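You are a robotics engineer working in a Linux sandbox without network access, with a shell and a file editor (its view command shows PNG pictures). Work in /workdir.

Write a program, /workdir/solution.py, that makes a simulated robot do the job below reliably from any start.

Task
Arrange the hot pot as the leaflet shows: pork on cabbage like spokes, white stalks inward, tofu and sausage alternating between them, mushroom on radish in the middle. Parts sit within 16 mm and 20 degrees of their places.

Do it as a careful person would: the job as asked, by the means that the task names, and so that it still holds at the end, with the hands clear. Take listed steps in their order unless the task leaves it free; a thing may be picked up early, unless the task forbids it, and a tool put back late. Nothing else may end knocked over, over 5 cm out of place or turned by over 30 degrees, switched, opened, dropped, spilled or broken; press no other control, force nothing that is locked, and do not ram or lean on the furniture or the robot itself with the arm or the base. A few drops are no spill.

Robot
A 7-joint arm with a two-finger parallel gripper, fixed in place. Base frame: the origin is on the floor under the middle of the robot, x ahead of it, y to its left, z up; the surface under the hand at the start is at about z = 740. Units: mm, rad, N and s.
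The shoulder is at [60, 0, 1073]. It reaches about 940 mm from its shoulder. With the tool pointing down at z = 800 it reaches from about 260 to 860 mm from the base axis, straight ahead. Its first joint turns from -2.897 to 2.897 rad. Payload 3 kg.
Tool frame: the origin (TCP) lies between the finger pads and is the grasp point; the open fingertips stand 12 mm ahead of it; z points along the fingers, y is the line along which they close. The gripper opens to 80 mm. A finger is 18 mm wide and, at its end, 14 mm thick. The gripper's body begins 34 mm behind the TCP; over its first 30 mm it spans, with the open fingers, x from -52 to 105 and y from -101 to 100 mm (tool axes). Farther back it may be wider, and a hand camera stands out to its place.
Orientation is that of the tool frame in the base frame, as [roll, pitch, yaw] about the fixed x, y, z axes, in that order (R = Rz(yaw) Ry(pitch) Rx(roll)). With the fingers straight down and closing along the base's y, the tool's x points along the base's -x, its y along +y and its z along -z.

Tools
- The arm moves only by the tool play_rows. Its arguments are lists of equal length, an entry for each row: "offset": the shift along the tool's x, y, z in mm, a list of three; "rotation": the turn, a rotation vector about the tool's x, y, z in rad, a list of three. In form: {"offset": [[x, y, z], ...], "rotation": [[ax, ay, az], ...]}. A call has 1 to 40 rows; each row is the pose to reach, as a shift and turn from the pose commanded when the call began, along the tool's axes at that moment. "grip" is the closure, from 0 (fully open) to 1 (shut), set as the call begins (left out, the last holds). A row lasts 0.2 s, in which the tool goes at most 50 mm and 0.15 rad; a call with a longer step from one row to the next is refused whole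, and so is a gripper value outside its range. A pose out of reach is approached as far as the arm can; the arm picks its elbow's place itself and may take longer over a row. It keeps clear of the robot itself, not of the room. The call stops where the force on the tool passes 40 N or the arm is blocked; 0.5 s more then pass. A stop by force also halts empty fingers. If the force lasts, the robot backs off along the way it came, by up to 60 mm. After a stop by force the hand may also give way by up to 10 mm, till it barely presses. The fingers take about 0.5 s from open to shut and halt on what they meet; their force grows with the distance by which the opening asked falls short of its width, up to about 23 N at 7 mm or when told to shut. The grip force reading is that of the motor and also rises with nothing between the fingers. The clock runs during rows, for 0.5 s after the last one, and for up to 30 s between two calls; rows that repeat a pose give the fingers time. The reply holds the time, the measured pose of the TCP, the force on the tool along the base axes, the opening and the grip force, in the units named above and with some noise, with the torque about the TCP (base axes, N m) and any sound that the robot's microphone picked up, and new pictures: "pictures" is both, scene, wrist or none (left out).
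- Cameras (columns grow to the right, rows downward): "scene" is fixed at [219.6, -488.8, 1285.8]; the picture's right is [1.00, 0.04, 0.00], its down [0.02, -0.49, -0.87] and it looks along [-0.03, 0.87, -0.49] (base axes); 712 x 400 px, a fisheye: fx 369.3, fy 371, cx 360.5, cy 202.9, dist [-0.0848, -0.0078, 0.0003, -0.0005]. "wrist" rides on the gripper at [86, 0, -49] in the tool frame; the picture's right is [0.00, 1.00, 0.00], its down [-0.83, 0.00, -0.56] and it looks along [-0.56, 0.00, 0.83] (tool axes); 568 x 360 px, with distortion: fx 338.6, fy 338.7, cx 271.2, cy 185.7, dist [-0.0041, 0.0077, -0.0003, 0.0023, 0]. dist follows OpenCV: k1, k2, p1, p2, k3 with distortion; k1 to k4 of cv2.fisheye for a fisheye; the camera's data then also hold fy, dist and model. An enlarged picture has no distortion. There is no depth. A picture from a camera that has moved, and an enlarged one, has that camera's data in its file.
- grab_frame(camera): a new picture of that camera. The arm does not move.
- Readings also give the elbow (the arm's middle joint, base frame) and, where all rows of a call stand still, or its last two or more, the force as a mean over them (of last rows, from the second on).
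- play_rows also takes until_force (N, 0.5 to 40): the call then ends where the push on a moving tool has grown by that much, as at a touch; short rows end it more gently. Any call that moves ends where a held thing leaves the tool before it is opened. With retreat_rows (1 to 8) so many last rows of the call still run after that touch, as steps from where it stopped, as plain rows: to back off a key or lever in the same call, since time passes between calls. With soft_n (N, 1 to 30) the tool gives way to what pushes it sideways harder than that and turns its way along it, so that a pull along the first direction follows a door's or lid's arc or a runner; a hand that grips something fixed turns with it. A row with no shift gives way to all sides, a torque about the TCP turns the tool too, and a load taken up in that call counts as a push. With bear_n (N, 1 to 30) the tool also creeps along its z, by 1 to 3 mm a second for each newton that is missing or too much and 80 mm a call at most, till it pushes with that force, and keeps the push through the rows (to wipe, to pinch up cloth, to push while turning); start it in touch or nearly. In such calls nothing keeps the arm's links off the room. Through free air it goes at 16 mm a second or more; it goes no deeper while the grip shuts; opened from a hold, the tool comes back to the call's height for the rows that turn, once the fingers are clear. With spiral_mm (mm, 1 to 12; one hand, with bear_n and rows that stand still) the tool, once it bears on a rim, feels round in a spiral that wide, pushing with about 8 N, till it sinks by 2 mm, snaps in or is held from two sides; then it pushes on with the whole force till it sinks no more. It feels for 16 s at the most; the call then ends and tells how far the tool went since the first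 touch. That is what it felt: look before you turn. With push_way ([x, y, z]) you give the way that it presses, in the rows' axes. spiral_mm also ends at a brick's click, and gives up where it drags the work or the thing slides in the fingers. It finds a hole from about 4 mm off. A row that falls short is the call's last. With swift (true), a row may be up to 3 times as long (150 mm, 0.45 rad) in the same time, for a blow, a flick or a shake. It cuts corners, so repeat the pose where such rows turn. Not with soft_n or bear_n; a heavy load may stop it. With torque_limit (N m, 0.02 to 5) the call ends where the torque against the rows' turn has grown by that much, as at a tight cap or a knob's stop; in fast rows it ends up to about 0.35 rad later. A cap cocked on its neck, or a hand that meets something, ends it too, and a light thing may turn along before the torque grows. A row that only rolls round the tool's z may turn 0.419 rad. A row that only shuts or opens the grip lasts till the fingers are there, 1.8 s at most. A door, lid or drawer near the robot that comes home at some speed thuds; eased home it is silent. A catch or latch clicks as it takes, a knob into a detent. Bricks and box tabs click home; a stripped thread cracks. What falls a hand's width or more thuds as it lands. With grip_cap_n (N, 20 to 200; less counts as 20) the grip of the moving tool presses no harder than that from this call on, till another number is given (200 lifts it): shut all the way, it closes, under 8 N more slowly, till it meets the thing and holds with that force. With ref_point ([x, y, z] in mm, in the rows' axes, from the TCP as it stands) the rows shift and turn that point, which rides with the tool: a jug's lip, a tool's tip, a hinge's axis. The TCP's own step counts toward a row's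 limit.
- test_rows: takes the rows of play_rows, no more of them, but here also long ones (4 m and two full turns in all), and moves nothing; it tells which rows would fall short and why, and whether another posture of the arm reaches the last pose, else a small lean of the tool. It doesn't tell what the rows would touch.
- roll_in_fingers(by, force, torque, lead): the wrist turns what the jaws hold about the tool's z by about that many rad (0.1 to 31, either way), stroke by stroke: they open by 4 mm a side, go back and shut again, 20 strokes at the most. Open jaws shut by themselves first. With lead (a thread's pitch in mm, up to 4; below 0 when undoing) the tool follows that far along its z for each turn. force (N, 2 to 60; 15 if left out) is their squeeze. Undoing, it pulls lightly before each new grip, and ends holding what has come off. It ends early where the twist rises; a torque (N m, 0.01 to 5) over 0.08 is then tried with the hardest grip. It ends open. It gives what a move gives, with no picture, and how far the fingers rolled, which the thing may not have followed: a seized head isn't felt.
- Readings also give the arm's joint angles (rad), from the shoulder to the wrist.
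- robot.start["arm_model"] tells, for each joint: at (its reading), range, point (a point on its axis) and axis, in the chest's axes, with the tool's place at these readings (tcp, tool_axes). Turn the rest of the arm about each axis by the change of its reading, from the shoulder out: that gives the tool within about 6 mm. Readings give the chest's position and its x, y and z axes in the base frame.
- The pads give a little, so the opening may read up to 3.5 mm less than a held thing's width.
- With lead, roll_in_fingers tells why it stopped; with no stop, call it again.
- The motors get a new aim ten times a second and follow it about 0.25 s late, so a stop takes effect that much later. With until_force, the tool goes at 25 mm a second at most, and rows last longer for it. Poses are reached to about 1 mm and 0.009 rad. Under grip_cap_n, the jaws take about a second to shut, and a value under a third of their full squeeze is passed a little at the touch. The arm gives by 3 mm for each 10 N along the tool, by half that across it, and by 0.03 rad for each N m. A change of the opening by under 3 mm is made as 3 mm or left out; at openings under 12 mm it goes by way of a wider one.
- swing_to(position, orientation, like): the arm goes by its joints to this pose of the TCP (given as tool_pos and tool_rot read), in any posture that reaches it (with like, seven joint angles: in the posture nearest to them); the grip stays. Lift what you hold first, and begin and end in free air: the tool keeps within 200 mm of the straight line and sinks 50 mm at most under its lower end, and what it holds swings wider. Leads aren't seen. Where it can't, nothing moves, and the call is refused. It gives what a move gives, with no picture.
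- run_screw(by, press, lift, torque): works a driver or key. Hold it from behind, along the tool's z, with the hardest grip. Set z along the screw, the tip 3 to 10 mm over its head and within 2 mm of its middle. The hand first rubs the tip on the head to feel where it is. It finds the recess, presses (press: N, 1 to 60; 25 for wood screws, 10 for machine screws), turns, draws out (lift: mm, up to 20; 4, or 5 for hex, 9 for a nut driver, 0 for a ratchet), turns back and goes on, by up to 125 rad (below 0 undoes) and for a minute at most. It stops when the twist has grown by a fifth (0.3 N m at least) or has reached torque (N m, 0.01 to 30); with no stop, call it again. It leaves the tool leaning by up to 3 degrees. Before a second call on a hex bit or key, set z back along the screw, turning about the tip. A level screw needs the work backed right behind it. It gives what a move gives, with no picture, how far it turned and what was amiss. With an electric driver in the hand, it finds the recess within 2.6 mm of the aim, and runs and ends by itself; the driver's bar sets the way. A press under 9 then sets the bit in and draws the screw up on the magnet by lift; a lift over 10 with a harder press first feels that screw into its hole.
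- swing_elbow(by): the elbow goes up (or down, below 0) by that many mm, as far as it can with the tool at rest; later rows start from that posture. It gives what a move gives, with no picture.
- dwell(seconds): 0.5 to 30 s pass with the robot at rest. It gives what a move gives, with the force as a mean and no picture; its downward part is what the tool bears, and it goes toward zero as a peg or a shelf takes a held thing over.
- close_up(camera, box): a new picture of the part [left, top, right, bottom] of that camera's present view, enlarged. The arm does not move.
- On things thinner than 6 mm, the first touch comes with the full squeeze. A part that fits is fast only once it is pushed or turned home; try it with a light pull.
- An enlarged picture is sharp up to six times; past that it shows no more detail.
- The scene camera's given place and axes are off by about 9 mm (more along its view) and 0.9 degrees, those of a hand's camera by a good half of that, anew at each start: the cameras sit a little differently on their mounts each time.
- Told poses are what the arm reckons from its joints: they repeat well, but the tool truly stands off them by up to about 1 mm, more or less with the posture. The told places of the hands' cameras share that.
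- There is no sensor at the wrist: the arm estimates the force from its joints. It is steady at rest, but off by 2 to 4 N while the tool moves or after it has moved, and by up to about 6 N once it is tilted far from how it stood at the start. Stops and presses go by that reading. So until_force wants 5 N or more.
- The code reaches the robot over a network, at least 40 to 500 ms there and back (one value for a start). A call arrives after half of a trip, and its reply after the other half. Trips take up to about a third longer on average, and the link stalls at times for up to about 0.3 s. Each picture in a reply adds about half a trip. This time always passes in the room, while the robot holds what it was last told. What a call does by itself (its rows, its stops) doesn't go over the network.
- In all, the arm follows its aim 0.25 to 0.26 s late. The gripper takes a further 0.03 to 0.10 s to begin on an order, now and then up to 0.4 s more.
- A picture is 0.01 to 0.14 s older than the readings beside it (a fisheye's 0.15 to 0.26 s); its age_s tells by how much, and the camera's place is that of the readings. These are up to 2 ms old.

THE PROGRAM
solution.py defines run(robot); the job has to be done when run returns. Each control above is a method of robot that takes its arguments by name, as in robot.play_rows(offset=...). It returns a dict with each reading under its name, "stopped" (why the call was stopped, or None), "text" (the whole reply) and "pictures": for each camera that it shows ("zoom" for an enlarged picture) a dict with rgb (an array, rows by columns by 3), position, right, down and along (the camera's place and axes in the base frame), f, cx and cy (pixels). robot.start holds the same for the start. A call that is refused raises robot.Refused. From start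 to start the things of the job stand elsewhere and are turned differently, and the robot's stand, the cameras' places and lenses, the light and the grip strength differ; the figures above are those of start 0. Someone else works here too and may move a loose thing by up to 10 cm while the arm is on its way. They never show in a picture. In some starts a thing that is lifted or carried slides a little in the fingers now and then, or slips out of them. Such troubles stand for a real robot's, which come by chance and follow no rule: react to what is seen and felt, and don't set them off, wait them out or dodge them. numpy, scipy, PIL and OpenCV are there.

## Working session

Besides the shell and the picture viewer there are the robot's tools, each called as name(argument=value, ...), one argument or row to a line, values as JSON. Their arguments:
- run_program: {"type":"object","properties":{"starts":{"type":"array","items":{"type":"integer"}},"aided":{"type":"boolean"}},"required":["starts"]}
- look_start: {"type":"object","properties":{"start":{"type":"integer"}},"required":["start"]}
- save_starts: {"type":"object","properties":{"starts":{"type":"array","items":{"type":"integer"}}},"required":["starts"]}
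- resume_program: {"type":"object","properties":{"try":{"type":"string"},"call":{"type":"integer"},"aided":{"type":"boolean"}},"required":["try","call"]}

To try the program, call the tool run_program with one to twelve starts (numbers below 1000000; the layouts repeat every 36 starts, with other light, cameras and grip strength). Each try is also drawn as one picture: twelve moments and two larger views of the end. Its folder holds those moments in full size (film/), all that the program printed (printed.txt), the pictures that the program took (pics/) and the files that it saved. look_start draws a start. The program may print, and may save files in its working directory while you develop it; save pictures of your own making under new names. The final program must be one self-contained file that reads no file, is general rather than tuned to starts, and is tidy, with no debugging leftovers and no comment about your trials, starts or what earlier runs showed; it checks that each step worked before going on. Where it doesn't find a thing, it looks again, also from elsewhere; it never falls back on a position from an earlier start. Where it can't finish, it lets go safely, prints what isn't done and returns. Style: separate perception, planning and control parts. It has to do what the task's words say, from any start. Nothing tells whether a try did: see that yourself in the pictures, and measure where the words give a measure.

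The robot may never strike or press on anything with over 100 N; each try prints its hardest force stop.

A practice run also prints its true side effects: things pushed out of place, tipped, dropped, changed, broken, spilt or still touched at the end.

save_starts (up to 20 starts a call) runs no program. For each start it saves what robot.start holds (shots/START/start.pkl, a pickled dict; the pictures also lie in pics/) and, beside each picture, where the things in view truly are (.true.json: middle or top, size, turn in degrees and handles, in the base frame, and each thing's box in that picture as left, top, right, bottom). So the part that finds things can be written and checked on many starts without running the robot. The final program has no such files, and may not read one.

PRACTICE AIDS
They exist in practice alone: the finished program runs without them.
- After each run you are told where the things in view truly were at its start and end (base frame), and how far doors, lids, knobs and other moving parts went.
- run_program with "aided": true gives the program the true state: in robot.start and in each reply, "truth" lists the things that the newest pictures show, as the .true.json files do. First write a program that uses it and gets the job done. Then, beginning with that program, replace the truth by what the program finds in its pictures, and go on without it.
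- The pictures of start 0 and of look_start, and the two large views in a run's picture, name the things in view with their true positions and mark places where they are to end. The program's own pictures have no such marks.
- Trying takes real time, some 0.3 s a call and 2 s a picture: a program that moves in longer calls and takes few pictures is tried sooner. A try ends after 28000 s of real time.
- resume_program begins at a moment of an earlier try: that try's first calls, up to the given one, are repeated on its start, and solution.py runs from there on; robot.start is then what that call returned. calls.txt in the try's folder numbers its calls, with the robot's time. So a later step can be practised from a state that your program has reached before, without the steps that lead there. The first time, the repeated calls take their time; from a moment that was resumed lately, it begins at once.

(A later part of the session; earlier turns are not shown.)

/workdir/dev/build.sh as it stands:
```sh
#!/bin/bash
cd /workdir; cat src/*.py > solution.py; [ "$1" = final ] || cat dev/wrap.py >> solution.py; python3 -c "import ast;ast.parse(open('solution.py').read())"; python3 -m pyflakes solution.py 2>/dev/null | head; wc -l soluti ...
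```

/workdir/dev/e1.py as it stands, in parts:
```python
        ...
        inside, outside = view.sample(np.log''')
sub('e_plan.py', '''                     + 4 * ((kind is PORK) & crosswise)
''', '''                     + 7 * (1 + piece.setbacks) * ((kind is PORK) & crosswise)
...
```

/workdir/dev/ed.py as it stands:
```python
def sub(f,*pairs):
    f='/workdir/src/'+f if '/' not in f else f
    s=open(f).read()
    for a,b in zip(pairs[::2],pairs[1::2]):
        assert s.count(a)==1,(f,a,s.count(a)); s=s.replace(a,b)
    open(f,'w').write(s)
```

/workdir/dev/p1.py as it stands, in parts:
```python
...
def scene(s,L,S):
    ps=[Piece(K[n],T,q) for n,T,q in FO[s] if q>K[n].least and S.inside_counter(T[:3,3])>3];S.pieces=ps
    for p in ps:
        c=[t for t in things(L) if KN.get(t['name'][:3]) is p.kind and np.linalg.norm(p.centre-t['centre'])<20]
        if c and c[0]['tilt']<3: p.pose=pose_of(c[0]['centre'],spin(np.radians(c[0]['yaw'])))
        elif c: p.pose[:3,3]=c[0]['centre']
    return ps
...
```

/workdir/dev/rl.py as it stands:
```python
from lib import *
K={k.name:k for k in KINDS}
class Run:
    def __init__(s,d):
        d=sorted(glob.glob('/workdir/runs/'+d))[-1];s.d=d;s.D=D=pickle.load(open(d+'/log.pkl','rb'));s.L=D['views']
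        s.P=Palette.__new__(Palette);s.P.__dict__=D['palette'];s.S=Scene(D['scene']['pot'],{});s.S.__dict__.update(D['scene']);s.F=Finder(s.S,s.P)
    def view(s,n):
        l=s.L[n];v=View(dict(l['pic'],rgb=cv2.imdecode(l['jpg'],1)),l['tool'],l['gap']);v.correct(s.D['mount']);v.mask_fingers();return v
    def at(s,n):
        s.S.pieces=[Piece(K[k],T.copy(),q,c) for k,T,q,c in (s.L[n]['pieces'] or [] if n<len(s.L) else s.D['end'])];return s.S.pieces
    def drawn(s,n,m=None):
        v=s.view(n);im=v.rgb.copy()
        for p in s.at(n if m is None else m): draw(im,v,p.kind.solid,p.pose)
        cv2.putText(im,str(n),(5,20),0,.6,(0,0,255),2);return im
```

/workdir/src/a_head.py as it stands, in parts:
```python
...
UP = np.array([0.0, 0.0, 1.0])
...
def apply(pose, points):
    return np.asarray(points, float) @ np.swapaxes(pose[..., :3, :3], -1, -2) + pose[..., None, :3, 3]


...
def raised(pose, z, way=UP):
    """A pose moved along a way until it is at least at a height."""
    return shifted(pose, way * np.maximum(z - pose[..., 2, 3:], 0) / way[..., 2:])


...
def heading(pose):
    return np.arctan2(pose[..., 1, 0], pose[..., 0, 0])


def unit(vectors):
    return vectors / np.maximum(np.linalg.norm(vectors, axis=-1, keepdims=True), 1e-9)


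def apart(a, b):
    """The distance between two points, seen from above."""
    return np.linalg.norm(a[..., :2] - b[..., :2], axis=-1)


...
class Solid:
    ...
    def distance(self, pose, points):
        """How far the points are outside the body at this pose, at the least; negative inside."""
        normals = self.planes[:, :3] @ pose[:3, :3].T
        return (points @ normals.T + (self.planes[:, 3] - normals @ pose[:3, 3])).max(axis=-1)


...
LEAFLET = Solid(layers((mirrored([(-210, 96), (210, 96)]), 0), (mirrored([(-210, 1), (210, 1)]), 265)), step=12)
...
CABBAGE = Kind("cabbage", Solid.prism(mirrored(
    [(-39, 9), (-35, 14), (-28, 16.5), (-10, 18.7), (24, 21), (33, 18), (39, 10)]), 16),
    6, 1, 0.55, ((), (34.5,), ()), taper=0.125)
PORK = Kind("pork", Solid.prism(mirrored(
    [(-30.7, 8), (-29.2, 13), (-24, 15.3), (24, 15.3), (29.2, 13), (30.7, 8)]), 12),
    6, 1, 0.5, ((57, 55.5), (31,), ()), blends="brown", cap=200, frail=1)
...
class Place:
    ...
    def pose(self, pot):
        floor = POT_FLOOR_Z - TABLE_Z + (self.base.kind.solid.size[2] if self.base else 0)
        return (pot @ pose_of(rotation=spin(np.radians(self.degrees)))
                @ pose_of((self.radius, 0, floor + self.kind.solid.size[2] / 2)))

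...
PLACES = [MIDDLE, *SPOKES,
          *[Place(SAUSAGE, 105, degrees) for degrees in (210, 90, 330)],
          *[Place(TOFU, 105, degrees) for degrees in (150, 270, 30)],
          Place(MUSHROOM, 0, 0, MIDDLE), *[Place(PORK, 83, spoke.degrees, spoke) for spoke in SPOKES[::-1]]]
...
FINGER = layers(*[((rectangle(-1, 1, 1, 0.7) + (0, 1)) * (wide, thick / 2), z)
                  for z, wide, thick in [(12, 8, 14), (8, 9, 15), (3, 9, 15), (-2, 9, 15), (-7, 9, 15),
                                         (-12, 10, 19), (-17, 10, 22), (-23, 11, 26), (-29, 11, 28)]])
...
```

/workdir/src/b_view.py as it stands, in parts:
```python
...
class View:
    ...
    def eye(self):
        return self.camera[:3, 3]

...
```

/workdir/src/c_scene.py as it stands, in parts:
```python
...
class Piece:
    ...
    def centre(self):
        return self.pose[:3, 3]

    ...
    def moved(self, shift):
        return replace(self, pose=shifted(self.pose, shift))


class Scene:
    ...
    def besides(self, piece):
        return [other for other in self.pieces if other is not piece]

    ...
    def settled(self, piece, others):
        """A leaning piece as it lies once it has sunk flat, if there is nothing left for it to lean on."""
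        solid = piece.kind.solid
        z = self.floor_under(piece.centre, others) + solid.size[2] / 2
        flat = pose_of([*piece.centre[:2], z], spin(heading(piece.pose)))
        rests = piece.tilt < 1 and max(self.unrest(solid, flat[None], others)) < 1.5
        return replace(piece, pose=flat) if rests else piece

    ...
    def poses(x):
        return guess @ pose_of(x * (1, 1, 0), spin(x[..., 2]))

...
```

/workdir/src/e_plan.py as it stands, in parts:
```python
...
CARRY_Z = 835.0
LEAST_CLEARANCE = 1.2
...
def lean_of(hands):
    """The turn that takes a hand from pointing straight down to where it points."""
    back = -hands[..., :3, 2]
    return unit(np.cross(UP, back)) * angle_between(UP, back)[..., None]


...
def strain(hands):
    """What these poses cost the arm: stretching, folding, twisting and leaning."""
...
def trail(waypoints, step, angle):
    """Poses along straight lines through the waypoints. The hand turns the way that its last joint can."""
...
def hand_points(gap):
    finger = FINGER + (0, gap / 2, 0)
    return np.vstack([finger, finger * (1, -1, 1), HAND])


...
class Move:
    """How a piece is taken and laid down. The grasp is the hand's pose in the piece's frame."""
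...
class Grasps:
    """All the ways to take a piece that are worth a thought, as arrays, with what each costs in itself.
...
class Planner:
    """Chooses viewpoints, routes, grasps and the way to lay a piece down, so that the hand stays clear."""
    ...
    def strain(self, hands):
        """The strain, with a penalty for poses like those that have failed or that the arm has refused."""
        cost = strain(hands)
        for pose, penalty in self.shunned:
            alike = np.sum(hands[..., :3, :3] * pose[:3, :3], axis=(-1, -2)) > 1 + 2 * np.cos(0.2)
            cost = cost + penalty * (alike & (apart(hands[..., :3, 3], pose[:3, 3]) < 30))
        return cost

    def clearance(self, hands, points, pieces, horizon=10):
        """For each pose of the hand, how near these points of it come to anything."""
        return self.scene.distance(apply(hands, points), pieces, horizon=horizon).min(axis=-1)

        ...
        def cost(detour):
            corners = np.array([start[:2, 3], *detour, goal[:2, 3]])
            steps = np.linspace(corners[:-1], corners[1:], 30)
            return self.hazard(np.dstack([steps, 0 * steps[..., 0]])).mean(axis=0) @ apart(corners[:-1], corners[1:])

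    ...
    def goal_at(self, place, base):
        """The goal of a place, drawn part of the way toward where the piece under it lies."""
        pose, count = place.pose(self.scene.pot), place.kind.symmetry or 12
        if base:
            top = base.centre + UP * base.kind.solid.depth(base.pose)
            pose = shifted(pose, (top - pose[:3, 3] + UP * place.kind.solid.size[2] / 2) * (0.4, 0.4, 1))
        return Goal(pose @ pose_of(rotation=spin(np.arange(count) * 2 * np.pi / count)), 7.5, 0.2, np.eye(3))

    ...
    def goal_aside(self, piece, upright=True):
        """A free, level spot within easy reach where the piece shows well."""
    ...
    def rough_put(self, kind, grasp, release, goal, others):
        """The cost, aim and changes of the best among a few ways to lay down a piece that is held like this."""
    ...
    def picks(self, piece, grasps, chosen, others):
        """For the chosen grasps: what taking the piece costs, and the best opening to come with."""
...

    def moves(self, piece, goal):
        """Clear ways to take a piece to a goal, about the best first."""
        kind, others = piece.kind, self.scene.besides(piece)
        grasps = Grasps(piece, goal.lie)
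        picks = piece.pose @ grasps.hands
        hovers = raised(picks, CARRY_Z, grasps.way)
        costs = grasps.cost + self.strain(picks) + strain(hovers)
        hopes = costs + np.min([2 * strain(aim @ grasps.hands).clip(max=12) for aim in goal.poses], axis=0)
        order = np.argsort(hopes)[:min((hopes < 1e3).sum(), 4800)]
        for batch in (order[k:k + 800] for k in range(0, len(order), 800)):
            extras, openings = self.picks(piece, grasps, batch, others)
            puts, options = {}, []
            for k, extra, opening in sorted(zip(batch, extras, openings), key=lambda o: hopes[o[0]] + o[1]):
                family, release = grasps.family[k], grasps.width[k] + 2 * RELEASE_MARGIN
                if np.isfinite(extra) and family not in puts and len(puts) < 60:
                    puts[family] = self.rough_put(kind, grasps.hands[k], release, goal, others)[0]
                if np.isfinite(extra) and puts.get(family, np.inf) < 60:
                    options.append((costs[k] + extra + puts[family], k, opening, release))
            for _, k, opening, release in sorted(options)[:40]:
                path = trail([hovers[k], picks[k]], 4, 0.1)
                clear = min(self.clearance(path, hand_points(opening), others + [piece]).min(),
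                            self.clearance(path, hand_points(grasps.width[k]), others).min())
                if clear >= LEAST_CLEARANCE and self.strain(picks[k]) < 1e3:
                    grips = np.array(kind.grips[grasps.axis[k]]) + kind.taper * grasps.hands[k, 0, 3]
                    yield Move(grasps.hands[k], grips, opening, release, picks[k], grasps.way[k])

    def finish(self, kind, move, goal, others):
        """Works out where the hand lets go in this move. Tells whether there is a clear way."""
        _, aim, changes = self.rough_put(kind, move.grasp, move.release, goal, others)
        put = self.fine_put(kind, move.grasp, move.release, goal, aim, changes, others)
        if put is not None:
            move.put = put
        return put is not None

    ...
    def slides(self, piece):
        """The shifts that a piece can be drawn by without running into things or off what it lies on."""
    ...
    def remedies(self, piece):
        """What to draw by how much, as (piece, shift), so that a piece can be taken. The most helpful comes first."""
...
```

```bash
cd /workdir; export OMP_NUM_THREADS=1 OPENBLAS_NUM_THREADS=1; cat > dev/q1.py <<'E'
from rl import *
R=Run('036_start145');S=R.S;d=np.degrees
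for n in (145,149,157):
    ps=R.at(n);p=min([q for q in ps if q.kind is PORK],key=lambda q:apart(q.centre,np.array([725,10])))
    PL=Planner(S);oth=S.besides(p)
    print(n,p.centre.round(),'x axis',p.pose[:3,0].round(2),'y',p.pose[:3,1].round(2),'in pot frame',apply(np.linalg.inv(S.pot),[p.centre])[0].round(),[ (o.kind.name,o.centre.round()) for o in oth if apart(o.centre,p.centre)<120])
    print(' board frame',[apply(np.linalg.inv(b),[p.centre])[0].round() for b in S.boards],[round(d(heading(b))) for b in S.boards], 'leaflet',LEAFLET.distance(S.leaflet,p.centre[None]), 'pot', S.pot[:3,3].round())
    G=Grasps(p,np.eye(3));k=np.nonzero((G.axis==0)&(G.cost<1e3))[0];H=p.pose@G.hands[k]
    st=strain(H)+strain(raised(H,CARRY_Z,G.way[k]));pts=hand_points(G.width[k[0]]+7)
    D=S.distance(apply(H,pts),oth+[p],horizon=10);nf=len(FINGER)
    c=np.c_[D[:,:nf].min(1),D[:,nf:2*nf].min(1),D[:,2*nf:].min(1)]
    ok=st<1e3;o=np.argsort(-c.min(1)-0*st+1e3*~ok)[:4]
    for j in o: print('   ',c[j].round(1),'strain %.0f cost %.0f lean %.0f'%(st[j],G.cost[k[j]],d(np.linalg.norm(lean_of(H[j])))),G.hands[k[j]][:3,3].round(1))
    print('  n fingers ok',((c[:,:2].min(1)>1.7)&ok).sum(),'hand ok',((c[:,2]>1.7)&ok).sum(),len(k))
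    print('  slides',len(PL.slides(p)),[(s[:2].round(),round(d(S.settled(a.moved(s),oth).tilt))) for a,s in PL.remedies(p)[:6]])
ims=[R.drawn(n,n+1) for n in (143,144)]
cv2.imwrite('dev/m.png',np.hstack(ims)[...,::-1])
E
python3 dev/q1.py
```

```text
145 [718.  10. 758.] x axis [ 0.65 -0.65 -0.4 ] y [ 0.71  0.71 -0.01] in pot frame [456. -33.  18.] []
 board frame [array([788., -86.,  12.]), array([119., -28.,  12.])] [-43, -40] leaflet [255.95] pot [421. 357. 740.]
    [ 2.8  4.3 10. ] strain 0 cost 14 lean 8 [-0.7  2.   4.9]
    [ 2.8  4.3 10. ] strain 0 cost 14 lean 8 [-0.7  0.   4.9]
    [ 2.8  4.3 10. ] strain 0 cost 14 lean 8 [-0.7  4.   4.9]
    [ 2.8  4.4 10. ] strain 0 cost 14 lean 8 [-0.7 -2.   4.9]
  n fingers ok 10 hand ok 77 1710
  slides 24 [(array([-13.,  -7.]), 0), (array([ 0., 15.]), 0), (array([ 8., 13.]), 0), (array([-26., -15.]), 0), (array([15., 26.]), 0), (array([25., 43.]), 0)]
149 [725.  20. 756.] x axis [ 0.68 -0.66 -0.33] y [ 0.68  0.73 -0.07] in pot frame [453. -22.  16.] []
 board frame [array([785., -74.,  10.]), array([117., -16.,  10.])] [-43, -40] leaflet [244.17] pot [421. 357. 740.]
    [ 2.6  2.9 10. ] strain 1 cost 9 lean 12 [-0.3 -2.   9. ]
    [ 2.6  3.1 10. ] strain 1 cost 9 lean 12 [-0.3 -4.   9. ]
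    [ 2.6  2.6 10. ] strain 1 cost 9 lean 12 [-0.3  2.   9. ]
    [ 2.6  2.8 10. ] strain 1 cost 9 lean 12 [-0.3  0.   9. ]
  n fingers ok 19 hand ok 176 1710
  slides 23 [(array([-13.,  -7.]), 0), (array([ 0., 15.]), 0), (array([ 8., 13.]), 0), (array([15., 26.]), 0), (array([25., 43.]), 0)]
157 [731.  14. 756.] x axis [ 0.68 -0.66 -0.32] y [ 0.67  0.74 -0.09] in pot frame [462. -21.  16.] []
 board frame [array([794., -74.,  10.]), array([126., -16.,  10.])] [-43, -40] leaflet [243.98] pot [421. 357. 740.]
    [2.6 2.8 9.5] strain 1 cost 9 lean 12 [-0.3  0.   9. ]
    [2.6 3.  9.4] strain 1 cost 9 lean 12 [-0.3 -2.   9. ]
    [2.6 3.1 9.3] strain 1 cost 9 lean 12 [-0.3 -4.   9. ]
    [2.6 2.6 9.6] strain 1 cost 9 lean 12 [-0.3  2.   9. ]
  n fingers ok 18 hand ok 80 1710
  slides 23 [(array([ 0., 15.]), 0), (array([25., 43.]), 0), (array([15., 26.]), 19), (array([-13.,  -7.]), 19), (array([ 8., 13.]), 19), (array([30.,  0.]), 0)]
```

View /workdir/dev/m.png

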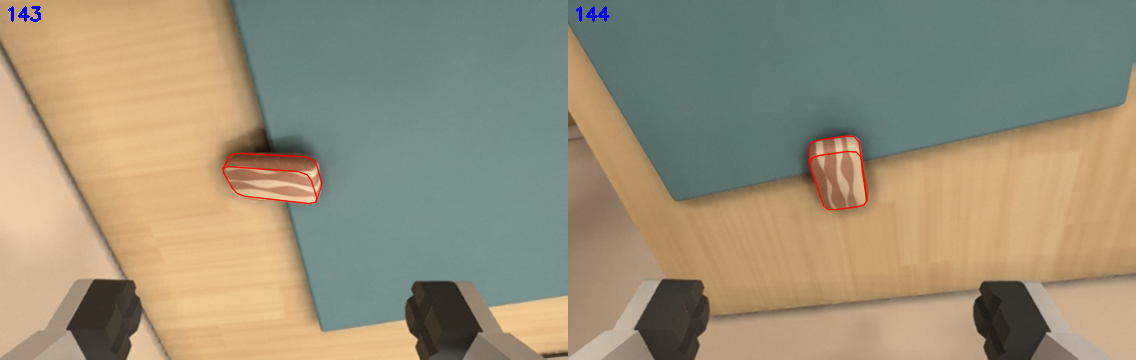

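```bash
cd /workdir; export OMP_NUM_THREADS=1 OPENBLAS_NUM_THREADS=1; cat > dev/q2.py <<'E'
from rl import *
R=Run('036_start145');S=R.S;d=np.degrees
for n in (145,149,157):
    ps=R.at(n);p=min([q for q in ps if q.kind is PORK],key=lambda q:apart(q.centre,np.array([725,10])))
    PL=Planner(S);oth=S.besides(p);goal=PL.goal_aside(p)
    G=Grasps(p,np.eye(3));k=np.nonzero((G.axis==0)&(G.cost<1e3))[0];H=p.pose@G.hands[k]
    ex,op=PL.picks(p,G,k,oth)
    print(n,'aside',goal.poses[0][:3,3].round(),np.isfinite(ex).sum())
    for j in np.argsort(ex+G.cost[k])[:5]:
        hov=raised(H[j],CARRY_Z,G.way[k[j]]);path=trail([hov,H[j]],4,.1)
        print('  ex %.0f op %.0f cost %.0f'%(ex[j],op[j],G.cost[k[j]]),'put %.0f'%PL.rough_put(PORK,G.hands[k[j]],G.width[k[j]]+5,goal,oth)[0],'path',PL.clearance(path,hand_points(op[j]),oth+[p]).min().round(1),PL.clearance(path,hand_points(op[j]),oth).min().round(1),PL.clearance(path,hand_points(G.width[k[j]]),oth).min().round(1),'strain',strain(H[j]).round(),strain(hov).round())
    print('  moves',len(list(PL.moves(p,goal))))
E
python3 dev/q2.py
```

```text
145 aside [657.  28. 758.] 20
  ex 2 op 77 cost 11 put 1 path -18.2 -18.2 -18.2 strain 1042.0 1041.0
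  ex 2 op 77 cost 11 put 1 path -14.8 -14.8 -14.8 strain 0.0 0.0
  ex 2 op 77 cost 11 put 1 path -14.8 -14.8 -14.8 strain 0.0 0.0
  ex 2 op 77 cost 11 put 1 path -18.2 -18.2 -18.2 strain 1042.0 1041.0
  ex 2 op 77 cost 11 put 1 path -18.2 -18.2 -18.2 strain 1041.0 1041.0
  moves 0
149 aside [657.  28. 758.] 46
  ex 1 op 77 cost 9 put 0 path -5.1 -5.1 -5.1 strain 1042.0 1040.0
  ex 1 op 77 cost 9 put 0 path -5.1 -5.1 -5.1 strain 0.0 0.0
  ex 1 op 77 cost 9 put 0 path -5.1 -5.1 -5.1 strain 0.0 0.0
  ex 1 op 77 cost 9 put 0 path -5.1 -5.1 -5.1 strain 1042.0 1040.0
  ex 1 op 77 cost 9 put 0 path -5.1 -5.1 -5.1 strain 1043.0 1040.0
  moves 5
157 aside [657.  28. 758.] 46
  ex 1 op 77 cost 9 put 0 path -13.1 -13.1 -13.1 strain 1041.0 1039.0
  ex 1 op 77 cost 9 put 0 path -13.1 -13.1 -13.1 strain 0.0 0.0
  ex 1 op 77 cost 9 put 0 path -13.1 -13.1 -13.1 strain 0.0 0.0
  ex 1 op 77 cost 9 put 0 path -13.1 -13.1 -13.1 strain 1041.0 1039.0
  ex 1 op 77 cost 9 put 0 path -13.1 -13.1 -13.1 strain 1041.0 1039.0
  moves 0
```

```bash
cd /workdir; export OMP_NUM_THREADS=1 OPENBLAS_NUM_THREADS=1; cp -r src dev/src_v6; cd dev; python3 - <<'E'
from ed import *
sub('e_plan.py','''            for _, k, opening, release in sorted(options)[:40]:
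                path = trail([hovers[k], picks[k]], 4, 0.1)
                clear = min(self.clearance(path, hand_points(opening), others + [piece]).min(),
                            self.clearance(path, hand_points(grasps.width[k]), others).min())
                if clear >= LEAST_CLEARANCE and self.strain(picks[k]) < 1e3:
                    grips = np.array(kind.grips[grasps.axis[k]]) + kind.taper * grasps.hands[k, 0, 3]
                    yield Move(grasps.hands[k], grips, opening, release, picks[k], grasps.way[k])
''','''            for _, k, opening, release in sorted(options)[:40]:
                way = self.way_out(piece, picks[k], grasps.way[k], opening, grasps.width[k])
                if way is not None and self.strain(picks[k]) < 1e3:
                    grips = np.array(kind.grips[grasps.axis[k]]) + kind.taper * grasps.hands[k, 0, 3]
                    yield Move(grasps.hands[k], grips, opening, release, picks[k], way)
''','''    def moves(self, piece, goal):
''','''    def way_out(self, piece, pick, along_sides, opening, width):
        """A clear line for the hand to come down on and leave by: along the piece's sides, else plumb, else None."""
        others = self.scene.besides(piece)
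        for way in (along_sides, unit(along_sides + UP), UP):
            path = trail([raised(pick, CARRY_Z, way), pick], 4, 0.1)
            if min(self.clearance(path, hand_points(opening), others + [piece]).min(),
                   self.clearance(path, hand_points(width), others).min()) >= LEAST_CLEARANCE:
                return way
        return None

    def moves(self, piece, goal):
''')
E
cd ..; cat > dev/q3.py <<'E'
from rl import *
d=np.degrees
for run,ns,c in (('036_start145',(143,145,149,153,157),(725,10)),):
  R=Run(run);S=R.S
  for n in ns:
    ps=R.at(n);p=min([q for q in ps if q.kind is PORK],key=lambda q:apart(q.centre,np.array(c)))
    PL=Planner(S);oth=S.besides(p)
    place=[x for x in PLACES if x.kind is PORK and x.degrees==0][0]
    base=min([q for q in ps if q.kind is CABBAGE],key=lambda q:np.linalg.norm(q.centre-place.base.pose(S.pot)[:3,3]))
    nrm,off=S.borders['wall'];out=f'{n} t{d(p.tilt):.0f} wall {off-p.centre@nrm:.0f}'
    for g in (PL.goal_at(place,base),PL.goal_aside(p)):
        m=next((m for m in itertools.islice(PL.moves(p,g),25) if PL.finish(p.kind,m,g,oth)),None)
        out+=' | none' if m is None else f' | g{m.grasp[:3,3].round(1)} way{m.way_out.round(2)} lean {d(np.linalg.norm(lean_of(m.pick))):.0f}/{d(np.linalg.norm(lean_of(m.put))):.0f}'
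    print(out)
E
python3 dev/q3.py
```

```text
143 t30 wall 139 | g[-0.3 -2.6  8.1] way[0. 0. 1.] lean 17/12 | g[-0.5 -4.6  6.6] way[0. 0. 1.] lean 13/10
145 t24 wall 139 | g[-0.5  0.   6.4] way[0. 0. 1.] lean 12/4 | g[-0.5  0.   6.4] way[0. 0. 1.] lean 12/3
149 t19 wall 142 | g[-0.3 -2.   9. ] way[ 0.12 -0.12  0.99] lean 12/4 | g[-0.3 -2.   9. ] way[ 0.12 -0.12  0.99] lean 12/3
153 t29 wall 136 | g[-0.3 -2.6  8.1] way[0. 0. 1.] lean 16/12 | g[-0.5 -4.6  6.6] way[0. 0. 1.] lean 12/10
157 t19 wall 133 | g[-0.3 -4.   9. ] way[0. 0. 1.] lean 12/4 | g[-0.3 -4.   9. ] way[0. 0. 1.] lean 12/3
```

```bash
cd /workdir; dev/build.sh
```

```text
2109 solution.py
```

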